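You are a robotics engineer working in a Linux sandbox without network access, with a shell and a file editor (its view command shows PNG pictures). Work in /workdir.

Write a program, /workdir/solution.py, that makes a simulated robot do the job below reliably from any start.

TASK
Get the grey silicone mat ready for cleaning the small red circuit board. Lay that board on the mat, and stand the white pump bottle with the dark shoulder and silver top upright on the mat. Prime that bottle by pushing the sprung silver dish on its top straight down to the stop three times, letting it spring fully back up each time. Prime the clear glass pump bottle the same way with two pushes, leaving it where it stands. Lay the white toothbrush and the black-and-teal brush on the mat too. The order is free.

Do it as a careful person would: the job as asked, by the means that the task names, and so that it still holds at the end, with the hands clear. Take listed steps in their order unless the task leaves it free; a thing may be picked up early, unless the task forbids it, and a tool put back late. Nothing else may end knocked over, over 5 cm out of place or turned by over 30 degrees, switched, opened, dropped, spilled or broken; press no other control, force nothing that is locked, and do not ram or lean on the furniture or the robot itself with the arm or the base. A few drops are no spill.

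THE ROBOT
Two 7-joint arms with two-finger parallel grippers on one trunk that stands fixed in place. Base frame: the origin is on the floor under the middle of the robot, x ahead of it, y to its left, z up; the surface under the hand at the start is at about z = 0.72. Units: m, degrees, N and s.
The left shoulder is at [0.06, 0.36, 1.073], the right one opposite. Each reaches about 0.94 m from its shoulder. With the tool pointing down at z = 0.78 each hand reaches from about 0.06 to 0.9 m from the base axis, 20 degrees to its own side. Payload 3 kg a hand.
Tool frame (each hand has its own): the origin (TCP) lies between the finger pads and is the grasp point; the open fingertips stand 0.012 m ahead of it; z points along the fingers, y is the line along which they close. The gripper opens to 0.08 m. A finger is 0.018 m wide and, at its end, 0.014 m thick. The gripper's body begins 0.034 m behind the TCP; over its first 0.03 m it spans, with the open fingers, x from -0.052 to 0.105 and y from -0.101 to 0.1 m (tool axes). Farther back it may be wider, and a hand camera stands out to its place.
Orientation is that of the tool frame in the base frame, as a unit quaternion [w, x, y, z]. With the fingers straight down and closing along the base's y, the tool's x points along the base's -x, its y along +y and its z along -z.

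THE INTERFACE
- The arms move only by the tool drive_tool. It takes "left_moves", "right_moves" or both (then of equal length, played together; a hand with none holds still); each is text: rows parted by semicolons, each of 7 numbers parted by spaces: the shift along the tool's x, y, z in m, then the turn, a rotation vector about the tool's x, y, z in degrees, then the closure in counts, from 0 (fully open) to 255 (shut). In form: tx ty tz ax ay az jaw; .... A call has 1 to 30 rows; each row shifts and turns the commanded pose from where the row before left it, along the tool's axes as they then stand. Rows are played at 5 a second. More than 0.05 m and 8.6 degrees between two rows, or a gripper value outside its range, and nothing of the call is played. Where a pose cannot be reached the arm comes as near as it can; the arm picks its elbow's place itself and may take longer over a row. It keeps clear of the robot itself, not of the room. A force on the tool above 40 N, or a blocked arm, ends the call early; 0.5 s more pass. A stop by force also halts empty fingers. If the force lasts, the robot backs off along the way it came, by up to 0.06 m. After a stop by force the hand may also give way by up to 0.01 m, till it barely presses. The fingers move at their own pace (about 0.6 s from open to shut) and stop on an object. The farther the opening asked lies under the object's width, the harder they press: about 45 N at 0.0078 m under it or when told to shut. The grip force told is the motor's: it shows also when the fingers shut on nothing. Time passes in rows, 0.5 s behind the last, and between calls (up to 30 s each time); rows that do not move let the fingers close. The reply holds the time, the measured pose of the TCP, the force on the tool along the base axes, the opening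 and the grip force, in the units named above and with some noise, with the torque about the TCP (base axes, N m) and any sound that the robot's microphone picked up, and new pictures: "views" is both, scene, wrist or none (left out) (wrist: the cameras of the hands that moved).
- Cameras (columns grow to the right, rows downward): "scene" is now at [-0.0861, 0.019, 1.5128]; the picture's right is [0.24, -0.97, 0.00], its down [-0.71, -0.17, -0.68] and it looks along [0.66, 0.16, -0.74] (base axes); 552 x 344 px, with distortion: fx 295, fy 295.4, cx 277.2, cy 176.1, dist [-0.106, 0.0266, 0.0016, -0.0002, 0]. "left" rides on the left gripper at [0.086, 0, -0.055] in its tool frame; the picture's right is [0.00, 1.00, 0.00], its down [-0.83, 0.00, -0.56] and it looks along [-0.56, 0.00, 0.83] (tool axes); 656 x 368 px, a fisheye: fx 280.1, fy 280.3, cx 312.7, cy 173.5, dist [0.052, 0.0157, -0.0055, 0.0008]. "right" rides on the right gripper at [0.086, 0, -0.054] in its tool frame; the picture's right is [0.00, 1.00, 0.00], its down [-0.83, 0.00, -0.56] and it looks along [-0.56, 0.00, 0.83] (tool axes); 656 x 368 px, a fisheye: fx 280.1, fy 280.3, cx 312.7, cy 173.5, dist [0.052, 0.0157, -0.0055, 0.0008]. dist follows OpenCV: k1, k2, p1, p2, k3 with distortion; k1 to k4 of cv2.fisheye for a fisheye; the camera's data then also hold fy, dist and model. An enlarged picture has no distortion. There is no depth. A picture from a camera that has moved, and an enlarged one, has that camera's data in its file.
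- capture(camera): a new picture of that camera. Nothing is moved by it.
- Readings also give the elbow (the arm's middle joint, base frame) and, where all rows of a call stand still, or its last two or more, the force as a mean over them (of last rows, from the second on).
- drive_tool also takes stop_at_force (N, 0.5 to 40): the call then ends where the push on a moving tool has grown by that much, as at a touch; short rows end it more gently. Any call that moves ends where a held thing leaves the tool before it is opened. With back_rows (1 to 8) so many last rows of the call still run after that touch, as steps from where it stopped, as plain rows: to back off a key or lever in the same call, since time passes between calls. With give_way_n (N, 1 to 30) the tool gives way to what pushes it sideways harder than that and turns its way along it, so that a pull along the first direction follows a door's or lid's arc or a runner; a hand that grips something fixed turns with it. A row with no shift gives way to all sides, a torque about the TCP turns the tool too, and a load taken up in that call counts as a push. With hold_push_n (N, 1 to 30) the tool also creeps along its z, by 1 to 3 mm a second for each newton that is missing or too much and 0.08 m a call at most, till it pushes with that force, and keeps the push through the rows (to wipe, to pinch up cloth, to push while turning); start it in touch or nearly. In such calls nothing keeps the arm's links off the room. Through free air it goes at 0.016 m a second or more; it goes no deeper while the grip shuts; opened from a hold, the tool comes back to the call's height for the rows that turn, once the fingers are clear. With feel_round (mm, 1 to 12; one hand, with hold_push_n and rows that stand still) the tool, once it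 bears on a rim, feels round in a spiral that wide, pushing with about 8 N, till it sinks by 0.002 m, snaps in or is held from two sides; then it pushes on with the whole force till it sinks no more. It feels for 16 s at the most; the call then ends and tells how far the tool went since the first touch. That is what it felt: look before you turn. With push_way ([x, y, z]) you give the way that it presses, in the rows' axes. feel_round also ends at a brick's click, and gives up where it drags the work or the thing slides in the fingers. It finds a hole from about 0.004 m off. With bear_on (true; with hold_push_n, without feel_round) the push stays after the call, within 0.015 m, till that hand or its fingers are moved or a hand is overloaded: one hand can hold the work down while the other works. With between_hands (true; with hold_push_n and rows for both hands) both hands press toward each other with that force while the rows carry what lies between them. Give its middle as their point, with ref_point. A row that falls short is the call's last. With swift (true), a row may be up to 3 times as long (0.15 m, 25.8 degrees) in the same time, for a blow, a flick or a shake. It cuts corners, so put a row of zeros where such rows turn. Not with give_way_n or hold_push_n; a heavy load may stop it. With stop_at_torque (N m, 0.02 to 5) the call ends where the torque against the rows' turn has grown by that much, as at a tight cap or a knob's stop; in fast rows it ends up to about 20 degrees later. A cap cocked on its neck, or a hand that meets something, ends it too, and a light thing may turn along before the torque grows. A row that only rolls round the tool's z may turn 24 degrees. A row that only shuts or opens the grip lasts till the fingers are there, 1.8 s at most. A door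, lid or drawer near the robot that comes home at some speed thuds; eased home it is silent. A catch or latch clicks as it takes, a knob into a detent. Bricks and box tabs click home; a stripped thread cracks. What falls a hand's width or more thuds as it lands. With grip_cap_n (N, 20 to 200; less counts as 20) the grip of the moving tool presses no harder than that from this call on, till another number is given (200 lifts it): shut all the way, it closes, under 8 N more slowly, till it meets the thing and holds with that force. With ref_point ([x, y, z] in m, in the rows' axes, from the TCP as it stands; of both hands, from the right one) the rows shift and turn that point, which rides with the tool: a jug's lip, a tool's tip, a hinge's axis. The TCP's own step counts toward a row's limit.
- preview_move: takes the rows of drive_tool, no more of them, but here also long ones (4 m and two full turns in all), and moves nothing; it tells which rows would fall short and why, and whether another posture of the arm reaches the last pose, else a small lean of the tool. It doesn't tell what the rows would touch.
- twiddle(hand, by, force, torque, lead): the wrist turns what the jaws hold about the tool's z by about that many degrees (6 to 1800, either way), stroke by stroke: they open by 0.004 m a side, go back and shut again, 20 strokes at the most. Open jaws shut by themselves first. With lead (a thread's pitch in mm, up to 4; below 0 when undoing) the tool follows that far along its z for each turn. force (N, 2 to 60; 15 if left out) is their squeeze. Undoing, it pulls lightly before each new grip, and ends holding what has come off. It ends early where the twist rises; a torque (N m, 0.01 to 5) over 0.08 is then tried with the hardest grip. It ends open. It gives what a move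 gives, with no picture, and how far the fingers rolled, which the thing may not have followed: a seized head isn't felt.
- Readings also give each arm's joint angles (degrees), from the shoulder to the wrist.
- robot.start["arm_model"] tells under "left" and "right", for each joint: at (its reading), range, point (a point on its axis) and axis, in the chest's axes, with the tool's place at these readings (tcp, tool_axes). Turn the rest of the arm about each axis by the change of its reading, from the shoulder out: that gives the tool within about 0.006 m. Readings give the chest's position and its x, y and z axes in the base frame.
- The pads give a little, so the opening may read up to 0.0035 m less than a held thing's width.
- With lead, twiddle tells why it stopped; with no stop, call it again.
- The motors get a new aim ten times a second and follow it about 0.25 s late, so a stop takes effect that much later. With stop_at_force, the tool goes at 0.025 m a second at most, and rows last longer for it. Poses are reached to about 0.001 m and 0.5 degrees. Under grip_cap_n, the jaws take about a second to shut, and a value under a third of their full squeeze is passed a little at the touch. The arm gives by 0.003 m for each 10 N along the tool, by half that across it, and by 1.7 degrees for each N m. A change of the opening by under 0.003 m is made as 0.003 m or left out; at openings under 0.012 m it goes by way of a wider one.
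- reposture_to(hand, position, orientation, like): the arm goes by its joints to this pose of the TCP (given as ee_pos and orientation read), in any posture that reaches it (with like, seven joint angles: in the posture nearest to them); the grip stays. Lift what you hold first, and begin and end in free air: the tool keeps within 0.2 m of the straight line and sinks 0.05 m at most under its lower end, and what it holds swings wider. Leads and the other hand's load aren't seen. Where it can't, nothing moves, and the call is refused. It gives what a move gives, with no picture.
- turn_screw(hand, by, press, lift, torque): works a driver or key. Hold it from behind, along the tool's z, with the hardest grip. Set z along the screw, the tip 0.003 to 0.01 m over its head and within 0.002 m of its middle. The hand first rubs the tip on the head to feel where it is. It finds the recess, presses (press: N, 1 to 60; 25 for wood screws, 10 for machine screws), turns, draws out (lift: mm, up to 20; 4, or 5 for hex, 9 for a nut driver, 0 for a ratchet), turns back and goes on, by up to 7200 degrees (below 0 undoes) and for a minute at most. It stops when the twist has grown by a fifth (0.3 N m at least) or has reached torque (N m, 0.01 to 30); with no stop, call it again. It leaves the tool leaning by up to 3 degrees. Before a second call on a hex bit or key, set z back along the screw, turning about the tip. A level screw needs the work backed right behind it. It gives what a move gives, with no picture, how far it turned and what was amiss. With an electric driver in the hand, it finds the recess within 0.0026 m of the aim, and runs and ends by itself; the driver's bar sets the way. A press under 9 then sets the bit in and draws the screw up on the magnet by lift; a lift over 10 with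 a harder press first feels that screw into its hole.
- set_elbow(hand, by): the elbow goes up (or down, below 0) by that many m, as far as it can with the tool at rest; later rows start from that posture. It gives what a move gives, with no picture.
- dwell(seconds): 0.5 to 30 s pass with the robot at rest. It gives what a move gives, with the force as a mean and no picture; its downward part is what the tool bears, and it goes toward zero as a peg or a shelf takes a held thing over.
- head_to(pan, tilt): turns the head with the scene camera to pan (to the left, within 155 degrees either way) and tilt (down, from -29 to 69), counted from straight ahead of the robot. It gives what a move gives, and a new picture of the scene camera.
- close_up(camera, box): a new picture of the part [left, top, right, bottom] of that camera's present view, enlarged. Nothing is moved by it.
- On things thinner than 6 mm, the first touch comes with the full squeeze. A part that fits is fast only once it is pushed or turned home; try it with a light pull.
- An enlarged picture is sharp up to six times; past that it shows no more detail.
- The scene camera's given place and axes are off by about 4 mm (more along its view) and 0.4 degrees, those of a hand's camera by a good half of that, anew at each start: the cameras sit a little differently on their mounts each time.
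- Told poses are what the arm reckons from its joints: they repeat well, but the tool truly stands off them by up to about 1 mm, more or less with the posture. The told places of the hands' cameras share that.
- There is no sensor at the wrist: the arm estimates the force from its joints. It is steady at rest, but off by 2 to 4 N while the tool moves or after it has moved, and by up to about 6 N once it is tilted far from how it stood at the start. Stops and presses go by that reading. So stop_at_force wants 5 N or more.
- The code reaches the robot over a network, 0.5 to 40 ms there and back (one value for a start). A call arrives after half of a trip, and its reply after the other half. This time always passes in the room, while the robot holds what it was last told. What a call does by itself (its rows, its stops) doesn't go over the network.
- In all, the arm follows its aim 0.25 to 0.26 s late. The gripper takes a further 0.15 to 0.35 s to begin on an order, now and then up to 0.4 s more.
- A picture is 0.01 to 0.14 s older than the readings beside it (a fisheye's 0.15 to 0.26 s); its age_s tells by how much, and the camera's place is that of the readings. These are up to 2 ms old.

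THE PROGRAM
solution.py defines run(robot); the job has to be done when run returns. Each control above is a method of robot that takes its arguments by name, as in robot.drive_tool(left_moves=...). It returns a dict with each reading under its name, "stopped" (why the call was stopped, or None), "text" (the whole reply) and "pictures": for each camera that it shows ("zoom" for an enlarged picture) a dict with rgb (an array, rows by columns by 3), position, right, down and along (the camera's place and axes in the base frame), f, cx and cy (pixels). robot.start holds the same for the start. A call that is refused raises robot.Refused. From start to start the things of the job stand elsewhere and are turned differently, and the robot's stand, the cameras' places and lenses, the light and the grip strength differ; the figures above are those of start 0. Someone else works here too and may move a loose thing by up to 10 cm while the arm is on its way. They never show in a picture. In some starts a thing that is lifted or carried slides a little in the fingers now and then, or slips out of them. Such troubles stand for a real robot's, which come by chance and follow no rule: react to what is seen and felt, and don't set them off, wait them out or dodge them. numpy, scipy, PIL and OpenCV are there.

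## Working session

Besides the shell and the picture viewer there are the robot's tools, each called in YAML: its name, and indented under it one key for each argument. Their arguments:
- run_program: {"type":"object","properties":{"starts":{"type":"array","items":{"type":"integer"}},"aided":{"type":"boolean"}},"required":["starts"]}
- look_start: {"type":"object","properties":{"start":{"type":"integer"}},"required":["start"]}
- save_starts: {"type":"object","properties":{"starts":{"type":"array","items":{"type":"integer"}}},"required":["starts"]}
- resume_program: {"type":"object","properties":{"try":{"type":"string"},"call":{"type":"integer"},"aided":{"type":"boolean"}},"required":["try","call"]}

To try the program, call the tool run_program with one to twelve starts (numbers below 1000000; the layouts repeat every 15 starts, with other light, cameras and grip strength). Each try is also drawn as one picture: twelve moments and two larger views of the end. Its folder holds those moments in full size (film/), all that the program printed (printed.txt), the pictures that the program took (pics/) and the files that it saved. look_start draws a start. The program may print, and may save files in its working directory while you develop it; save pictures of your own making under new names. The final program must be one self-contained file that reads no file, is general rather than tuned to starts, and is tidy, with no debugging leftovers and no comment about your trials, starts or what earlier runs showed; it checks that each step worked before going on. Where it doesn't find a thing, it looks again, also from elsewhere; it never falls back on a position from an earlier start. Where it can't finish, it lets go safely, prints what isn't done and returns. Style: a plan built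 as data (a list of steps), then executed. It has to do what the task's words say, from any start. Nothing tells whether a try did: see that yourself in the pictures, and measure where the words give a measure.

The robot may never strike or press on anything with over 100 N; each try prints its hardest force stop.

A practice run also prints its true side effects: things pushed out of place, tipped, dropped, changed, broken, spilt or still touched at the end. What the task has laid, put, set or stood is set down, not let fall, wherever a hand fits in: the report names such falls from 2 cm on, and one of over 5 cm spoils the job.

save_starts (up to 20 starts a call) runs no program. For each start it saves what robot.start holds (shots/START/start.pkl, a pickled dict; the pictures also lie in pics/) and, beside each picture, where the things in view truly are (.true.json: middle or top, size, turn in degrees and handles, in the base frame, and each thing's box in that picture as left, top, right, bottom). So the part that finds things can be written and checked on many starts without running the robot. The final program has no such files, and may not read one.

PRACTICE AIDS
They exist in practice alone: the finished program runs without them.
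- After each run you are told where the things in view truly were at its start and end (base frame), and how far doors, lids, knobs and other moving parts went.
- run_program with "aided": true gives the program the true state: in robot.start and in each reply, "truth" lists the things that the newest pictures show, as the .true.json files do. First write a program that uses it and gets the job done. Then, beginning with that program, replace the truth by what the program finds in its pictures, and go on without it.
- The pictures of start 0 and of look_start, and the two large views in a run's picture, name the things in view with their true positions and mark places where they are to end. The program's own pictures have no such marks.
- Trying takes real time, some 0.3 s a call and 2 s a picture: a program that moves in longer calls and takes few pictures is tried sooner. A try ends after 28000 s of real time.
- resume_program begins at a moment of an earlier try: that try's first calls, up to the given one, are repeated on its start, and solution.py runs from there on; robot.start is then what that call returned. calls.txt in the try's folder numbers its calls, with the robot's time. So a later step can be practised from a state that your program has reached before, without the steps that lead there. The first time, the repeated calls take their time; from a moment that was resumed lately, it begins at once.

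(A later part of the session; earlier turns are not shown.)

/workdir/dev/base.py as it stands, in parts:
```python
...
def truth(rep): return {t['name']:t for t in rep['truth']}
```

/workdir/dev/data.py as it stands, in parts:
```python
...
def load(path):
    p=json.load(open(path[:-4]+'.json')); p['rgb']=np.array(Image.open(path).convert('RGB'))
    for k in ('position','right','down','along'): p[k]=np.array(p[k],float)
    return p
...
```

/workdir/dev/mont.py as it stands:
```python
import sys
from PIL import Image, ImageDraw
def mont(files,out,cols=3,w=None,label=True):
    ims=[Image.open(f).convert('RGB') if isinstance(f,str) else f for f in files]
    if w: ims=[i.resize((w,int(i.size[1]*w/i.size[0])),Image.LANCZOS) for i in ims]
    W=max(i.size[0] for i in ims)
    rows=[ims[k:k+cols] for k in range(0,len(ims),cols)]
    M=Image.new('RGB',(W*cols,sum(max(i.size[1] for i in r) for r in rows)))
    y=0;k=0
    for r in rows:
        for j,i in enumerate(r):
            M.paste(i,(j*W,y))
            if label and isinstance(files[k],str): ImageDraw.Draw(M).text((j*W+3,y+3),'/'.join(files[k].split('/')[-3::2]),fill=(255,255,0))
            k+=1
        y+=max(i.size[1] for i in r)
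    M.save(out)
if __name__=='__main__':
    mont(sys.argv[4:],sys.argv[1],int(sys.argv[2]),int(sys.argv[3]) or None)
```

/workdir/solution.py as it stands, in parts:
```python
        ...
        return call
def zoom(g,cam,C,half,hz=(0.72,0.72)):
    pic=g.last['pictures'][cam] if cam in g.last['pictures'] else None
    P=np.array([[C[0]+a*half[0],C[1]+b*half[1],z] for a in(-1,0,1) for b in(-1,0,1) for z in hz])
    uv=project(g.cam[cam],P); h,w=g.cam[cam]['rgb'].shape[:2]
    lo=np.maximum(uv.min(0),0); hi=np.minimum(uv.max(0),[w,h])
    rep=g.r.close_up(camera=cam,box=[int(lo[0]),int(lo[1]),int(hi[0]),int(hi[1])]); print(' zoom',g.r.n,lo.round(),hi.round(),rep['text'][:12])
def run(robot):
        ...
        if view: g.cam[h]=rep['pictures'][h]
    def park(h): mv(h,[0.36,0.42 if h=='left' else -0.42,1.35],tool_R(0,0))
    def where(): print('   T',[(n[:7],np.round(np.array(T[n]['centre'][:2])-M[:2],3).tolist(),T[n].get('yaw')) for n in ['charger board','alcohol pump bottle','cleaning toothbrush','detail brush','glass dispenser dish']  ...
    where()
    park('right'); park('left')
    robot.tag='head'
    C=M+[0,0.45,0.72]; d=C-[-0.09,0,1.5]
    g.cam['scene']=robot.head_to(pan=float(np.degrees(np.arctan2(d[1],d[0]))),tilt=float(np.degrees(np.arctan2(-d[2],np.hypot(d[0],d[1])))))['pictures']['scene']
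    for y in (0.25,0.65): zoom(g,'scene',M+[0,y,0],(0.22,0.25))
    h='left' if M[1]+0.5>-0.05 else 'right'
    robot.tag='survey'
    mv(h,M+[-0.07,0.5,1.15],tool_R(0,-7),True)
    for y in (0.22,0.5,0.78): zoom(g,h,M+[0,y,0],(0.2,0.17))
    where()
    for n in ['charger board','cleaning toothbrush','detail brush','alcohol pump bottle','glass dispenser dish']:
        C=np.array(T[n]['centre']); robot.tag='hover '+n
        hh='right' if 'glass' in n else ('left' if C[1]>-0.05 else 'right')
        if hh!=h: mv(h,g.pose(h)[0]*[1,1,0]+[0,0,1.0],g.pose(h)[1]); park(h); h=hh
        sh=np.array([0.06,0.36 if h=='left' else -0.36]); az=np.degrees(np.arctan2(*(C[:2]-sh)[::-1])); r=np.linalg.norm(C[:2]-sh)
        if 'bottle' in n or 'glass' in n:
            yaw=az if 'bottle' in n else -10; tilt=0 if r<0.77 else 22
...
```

run_program:
  starts: [9]
  aided: true

```text
start 9: the program ran to its end; ended at 35 s after 26 calls; force stops 0; side effects: none; picture: runs/004_start9/film.png
truly, at the start (base frame, m): charger board middle [0.381, 0.03, 0.728], turned 87.0 degrees; silicone work mat middle [0.451, -0.626, 0.722], turned -90.0 degrees; alcohol pump bottle middle [0.564, -0.124, 0.766], turned -164.0 degrees; pump bottle dish middle [0.564, -0.124, 0.835], slid to -0.0 (shut 0.0, open 0.006); glass dispenser dish middle [0.585, -0.385, 0.841], slid to -0.0 (shut 0.0, open 0.006); cleaning toothbrush middle [0.477, 0.039, 0.727], turned -64.0 degrees; detail brush middle [0.275, -0.042, 0.727], turned -80.0 degrees; air hose middle [0.752, 0.049, 0.986]; pump bottle pump cap middle [0.564, -0.124, 0.811], turned -164.0 degrees; microscope head arm middle [0.473, -0.686, 0.951], turned to -0.0 degrees (shut -35.0, open 35.0); focus knob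 middle [0.438, -0.711, 0.993], turned to -0.3 degrees (shut -180.0, open 180.0); ring light lead middle [0.391, -0.694, 0.902]; video microscope middle [0.321, -0.734, 1.011], slid to -0.0 (shut -0.02, open 0.02); zoom ring middle [0.313, -0.729, 0.943], turned to 0.0 degrees (shut 0.0, open 120.0); head lock knob middle [0.5, -0.717, 0.994], turned to 0.0 degrees (shut 0.0, open 180.0); video cable middle [0.412, -0.732, 1.161]
truly, at the end (base frame, m): charger board middle [0.381, 0.03, 0.728], turned 87.0 degrees; silicone work mat middle [0.451, -0.626, 0.722], turned -90.0 degrees; alcohol pump bottle middle [0.564, -0.124, 0.766], turned -164.0 degrees; pump bottle dish middle [0.564, -0.124, 0.835], slid to -0.0 (shut 0.0, open 0.006); glass dispenser dish middle [0.585, -0.385, 0.841], slid to -0.0 (shut 0.0, open 0.006); cleaning toothbrush middle [0.477, 0.039, 0.727], turned -64.0 degrees; detail brush middle [0.275, -0.042, 0.727], turned -80.0 degrees; glass dispenser pump cap middle [0.585, -0.385, 0.817], turned -110.0 degrees; microscope boom middle [0.661, -0.472, 0.92], turned to 0.0 degrees (shut -4.0, open 18.0); glass alcohol dispenser middle [0.585, -0.385, 0.771], turned -110.0 degrees; solder wire middle [0.45, -0.437, 0.725]; microscope boom link middle [0.576, -0.637, 0.95], turned to -0.0 degrees (shut -18.0, open 4.0); solder wire tube middle [0.471, -0.248, 0.733], turned 52.0 degrees; microscope elbow middle [0.715, -0.35, 0.822], turned to 0.0 degrees (shut -40.0, open 6.0); elbow lock knob middle [0.687, -0.364, 0.782], turned to 0.0 degrees (shut 0.0, open 180.0); microscope head arm middle [0.473, -0.686, 0.951], turned to -0.0 degrees (shut -35.0, open 35.0)
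truly, parts that move: pump bottle dish slides from 0 (shut) to 6 (open) mm: -0 at the start, -0 to -0 on the way, -0 at the end; glass dispenser dish slides from 0 (shut) to 6 (open) mm: -0 at the start, -0 to -0 on the way, -0 at the end; microscope head arm turns from -35 (shut) to 35 (open) degrees: -0 at the start, -0 to -0 on the way, -0 at the end; focus knob turns from -180 (shut) to 180 (open) degrees: -0.3 at the start, -0.3 to -0.3 on the way, -0.3 at the end; video microscope slides from -20 (shut) to 20 (open) mm: -0 at the start, -0 to -0 on the way, -0 at the end; zoom ring turns from 0 (shut) to 120 (open) degrees: 0 at the start, 0 to 0 on the way, 0 at the end; head lock knob turns from 0 (shut) to 180 (open) degrees: 0 at the start, 0 to 0 on the way, 0 at the end; air up key slides from 0 (shut) to 2 (open) mm: -0 at the start, -0 to -0 on the way, -0 at the end
0.03  0.88 ] err [-0.0006 -0.0008  0.001 ] 0.29 F [-1.4, 1.3, 1.3] J [53.4, 5.2, -7.3, 145.1, 1.2, 29.9, -47.7] None t 17.2
 zoom 13 [189.   0.] [431. 200.] 2.27 times; 
   T [('charger', [-0.07, 0.656], 87.0), ('alcohol', [0.113, 0.502], -164.0), ('cleanin', [0.026, 0.665], -64.0), ('detail ', [-0.176, 0.584], -80.0), ('glass d', [0.134, 0.241], None)]
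move left [0.477 0.039 0.88 ] err [ 0.0011 -0.0015 -0.0001] 0.63 F [-3.1, 0.2, 1.0] J [49.3, 14.3, -11.4, 132.1, 5.9, 33.7, -30.8] None t 18.6
 zoom 15 [186.   0.] [462. 218.] 1.96 times; 
   T [('charger', [-0.07, 0.656], 87.0), ('alcohol', [0.113, 0.502], -164.0), ('cleanin', [0.026, 0.665], -64.0), ('detail ', [-0.176, 0.584], -80.0), ('glass d', [0.134, 0.241], None)]
move left [ 0.275 -0.042  0.88 ] err [-0.0005  0.0009 -0.0009] 0.29 F [0.1, 1.1, 1.1] J [61.6, 4.6, 0.3, 146.1, -0.5, 29.3, -17.6] None t 20.4
 zoom 17 [206.   0.] [449. 210.] 2.26 times; 
   T [('charger', [-0.07, 0.656], 87.0), ('alcohol', [0.113, 0.502], -164.0), ('cleanin', [0.026, 0.665], -64.0), ('detail ', [-0.176, 0.584], -80.0), ('glass d', [0.134, 0.241], None)]
move left [ 0.2745 -0.0411  1.    ] err [0.     0.0001 0.0002] 0.26 F [-0.5, 1.3, 0.0] J [66.5, -10.4, -4.6, 141.7, -1.2, 48.7, -17.1] None t 21.7
move left [0.36 0.42 1.35] err [ 0.0018 -0.0017  0.0006] 0.5 F [-1.2, 0.6, 1.2] J [30.1, -43.0, -21.1, 111.4, -15.3, 108.7, 9.0] None t 25.4
move right [ 0.5459 -0.1325  0.93  ] err [0.0009 0.0001 0.0009] 0.27 F [0.9, 0.4, -0.3] J [-6.7, 11.3, 31.9, 128.8, -8.9, 42.1, 6.3] None t 28.8
 zoom 21 [216.  46.] [426. 260.] 2.79 times; 
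   T [('charger', [-0.07, 0.656], 87.0), ('alcohol', [0.113, 0.502], -164.0), ('cleanin', [0.026, 0.665], -64.0), ('detail ', [-0.176, 0.584], -80.0), ('glass d', [0.134, 0.241], None)]
grip right 255 0.0 26.6 [2.2, 0.1, -0.9] None t 30.4
move right [ 0.465 -0.385  1.   ] err [-0.0008 -0.0001 -0.0003] 0.27 F [1.7, -0.7, -1.0] J [-22.6, -20.3, 19.2, 150.5, 9.0, 49.0, -0.4] None t 32.3
move right [ 0.565 -0.384  0.93 ] err [ 0.0006 -0.0002 -0.0002] 0.16 F [-0.8, -0.2, -0.3] J [-24.3, 5.5, 21.5, 135.3, -3.2, 39.7, 9.6] None t 33.6
 zoom 25 [212.  56.] [398. 253.] 3.06 times; 
   T [('charger', [-0.07, 0.656], 87.0), ('alcohol', [0.113, 0.502], -164.0), ('cleanin', [0.026, 0.665], -64.0), ('detail ', [-0.176, 0.584], -80.0), ('glass d', [0.134, 0.241], None)]
move right [ 0.4656 -0.3842  0.9798] err [-0.0008  0.001  -0.0008] 0.51 F [1.3, -1.4, 0.3] J [-22.3, -18.0, 19.5, 152.0, 8.5, 45.0, 0.4] None t 34.8
```

```bash
cd /workdir; ls runs/004*/ ; python3 dev/mont.py /tmp/a.png 4 420 runs/004*/pics/*zoom.png runs/004*/pics/003_scene.png
```

```text
calls.txt
film
film.png
pics
printed.txt
solution.py
truthlog.jsonTraceback (most recent call last):
  File "/workdir/dev/mont.py", line 18, in <module>
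    mont(sys.argv[4:],sys.argv[1],int(sys.argv[2]),int(sys.argv[3]) or None)
    ~~~~^^^^^^^^^^^^^^^^^^^^^^^^^^^^^^^^^^^^^^^^^^^^^^^^^^^^^^^^^^^^^^^^^^^^
  File "/workdir/dev/mont.py", line 4, in mont
    ims=[Image.open(f).convert('RGB') if isinstance(f,str) else f for f in files]
         ~~~~~~~~~~^^^
    fp = builtins.open(filename, "rb")
FileNotFoundError: [Errno 2] No such file or directory: 'runs/004*/pics/003_scene.png'
```

View /tmp/a.png

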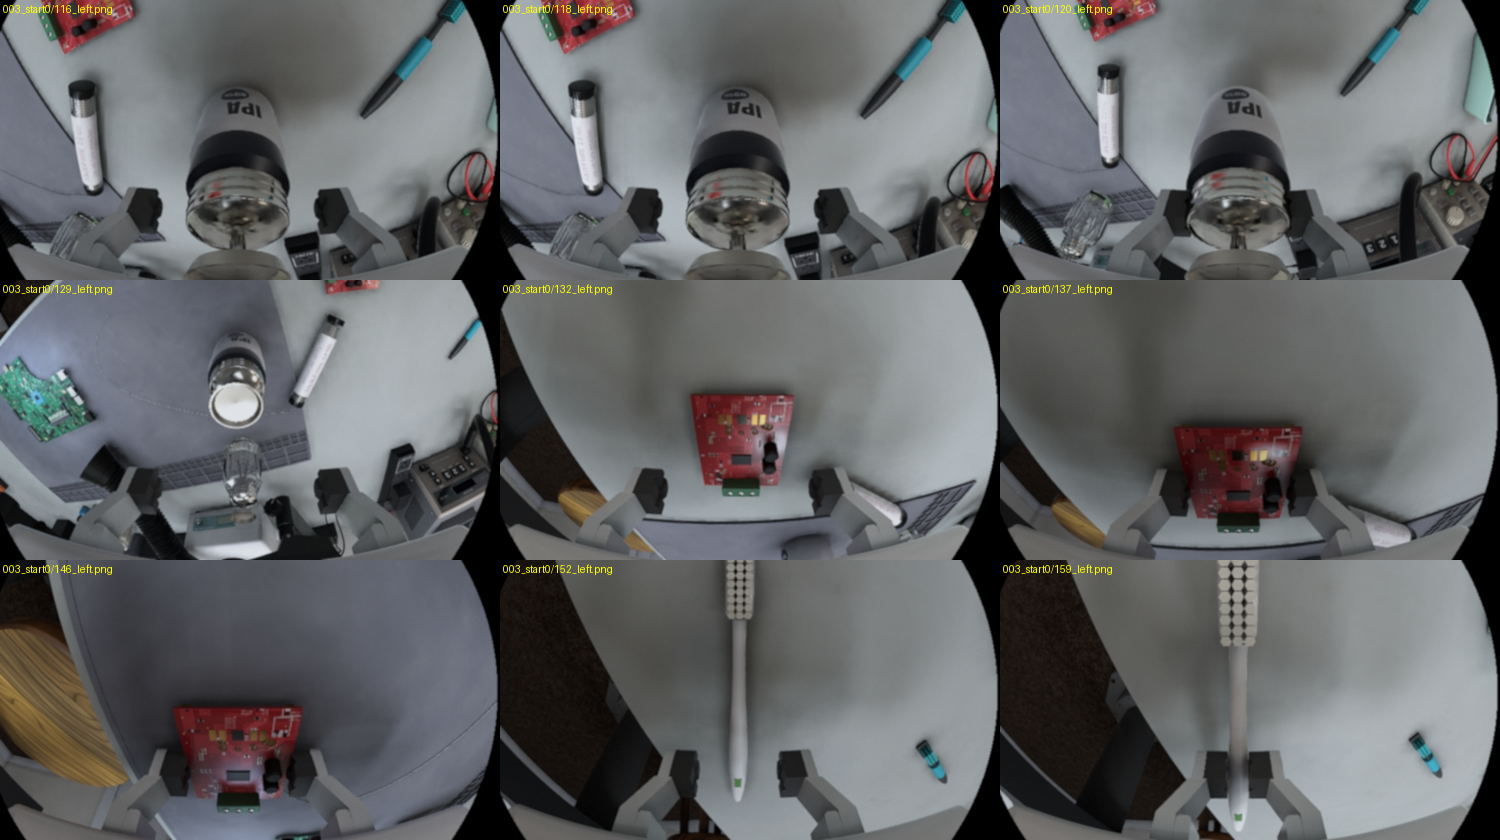

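```bash
cd /workdir; ls runs/004*/pics | grep png | tr '\n' ' '; python3 -c "import json;print(json.load(open('runs/004_start9/truthlog.json')).keys())"; python3 dev/mont.py /tmp/a.png 4 400 runs/004*/pics/*zoom.png runs/004*/pics/*[1-9]_scene.png
```

```text
000_left.png 000_right.png 000_scene.png 004_scene.png 005_zoom.png 006_zoom.png 007_right.png 008_zoom.png 009_zoom.png 010_zoom.png 014_left.png 015_zoom.png 016_left.png 018_zoom.png 019_left.png 020_zoom.png 024_right.png 025_zoom.png 029_right.png 030_zoom.png dict_keys(['0', '3', '4', '5', '6', '7', '8', '9', '12', '13', '14', '15', '16', '17', '20', '21', '24', '25'])
```

View /tmp/a.png

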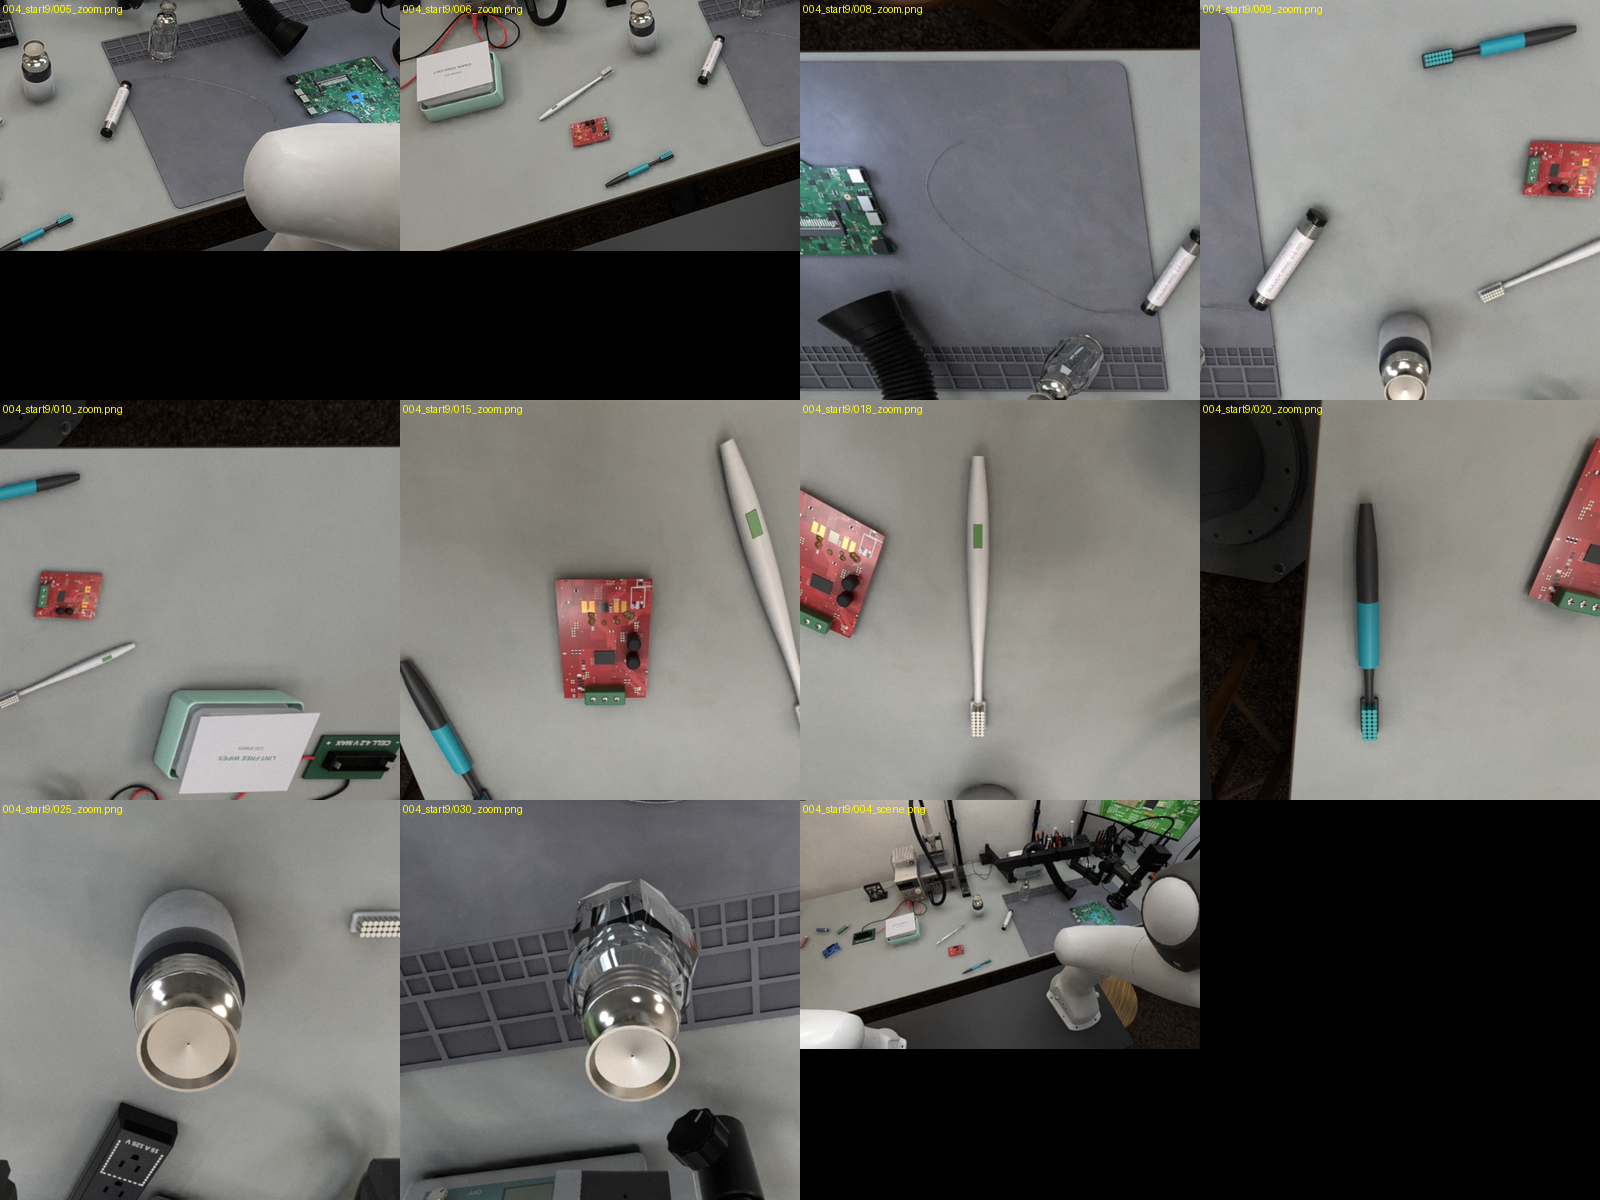

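```bash
cd /workdir; df -h . | tail -1; cat > dev/hook.py <<'EOF'

# ---- development only: log the truth beside every picture ----
import json as _json, builtins as _b
_LOG=open('log.txt','w')
def print(*a,**k): _b.print(*a,file=_LOG,flush=True)
class _Spy:
    def __init__(s, robot):
        s._r=robot; s.start=robot.start; s.Refused=robot.Refused; s.n=0; s.log=[]; s.truth={}; s.tag=''
        s._see(robot.start)
    def _see(s, rep):
        for t in rep.get('truth',[]) or []: s.truth[t['name']]=t
        for cam,p in (rep.get('pictures') or {}).items():
            s.log.append({'n':s.n,'cam':cam,'key':[float(p['f']),float(p['cx'])]+[float(v) for v in p['position']],'tag':s.tag,'seen':[t['name'] for t in rep.get('truth',[])],'things':{n:{k:t.get(k) for k in('centre','yaw','tilt','now')} for n,t in s.truth.items()}})
            _json.dump(s.log,open('truthlog.json','w'))
    def __getattr__(s, name):
        f=getattr(s._r,name)
        def call(**kw):
            s.n+=1
            rep=f(**kw); s._see(rep); return rep
        return call
EOF
python3 - <<'EOF'
s=open('/workdir/solution.py').read()
body=s[s.index('def zoom(g,cam,C'):]
body=body.replace("zoom(g,h,M+[0,y,0],(0.2,0.17))","zoom(g,h,M+[-0.01,y,0],(0.19,0.13),(0.72,0.85))").replace("(0.22,0.5,0.78)","(0.25,0.5,0.75)").replace("zoom(g,'scene',M+[0,y,0],(0.22,0.25))","zoom(g,'scene',M+[0,y,0],(0.2,0.22),(0.72,0.85))")
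open('/workdir/dev/collect.py','w').write(body)
EOF
cat dev/base.py dev/hook.py dev/collect.py > solution.py
```

```text
/dev/vda        252G  1.5G   80G   2% /
```

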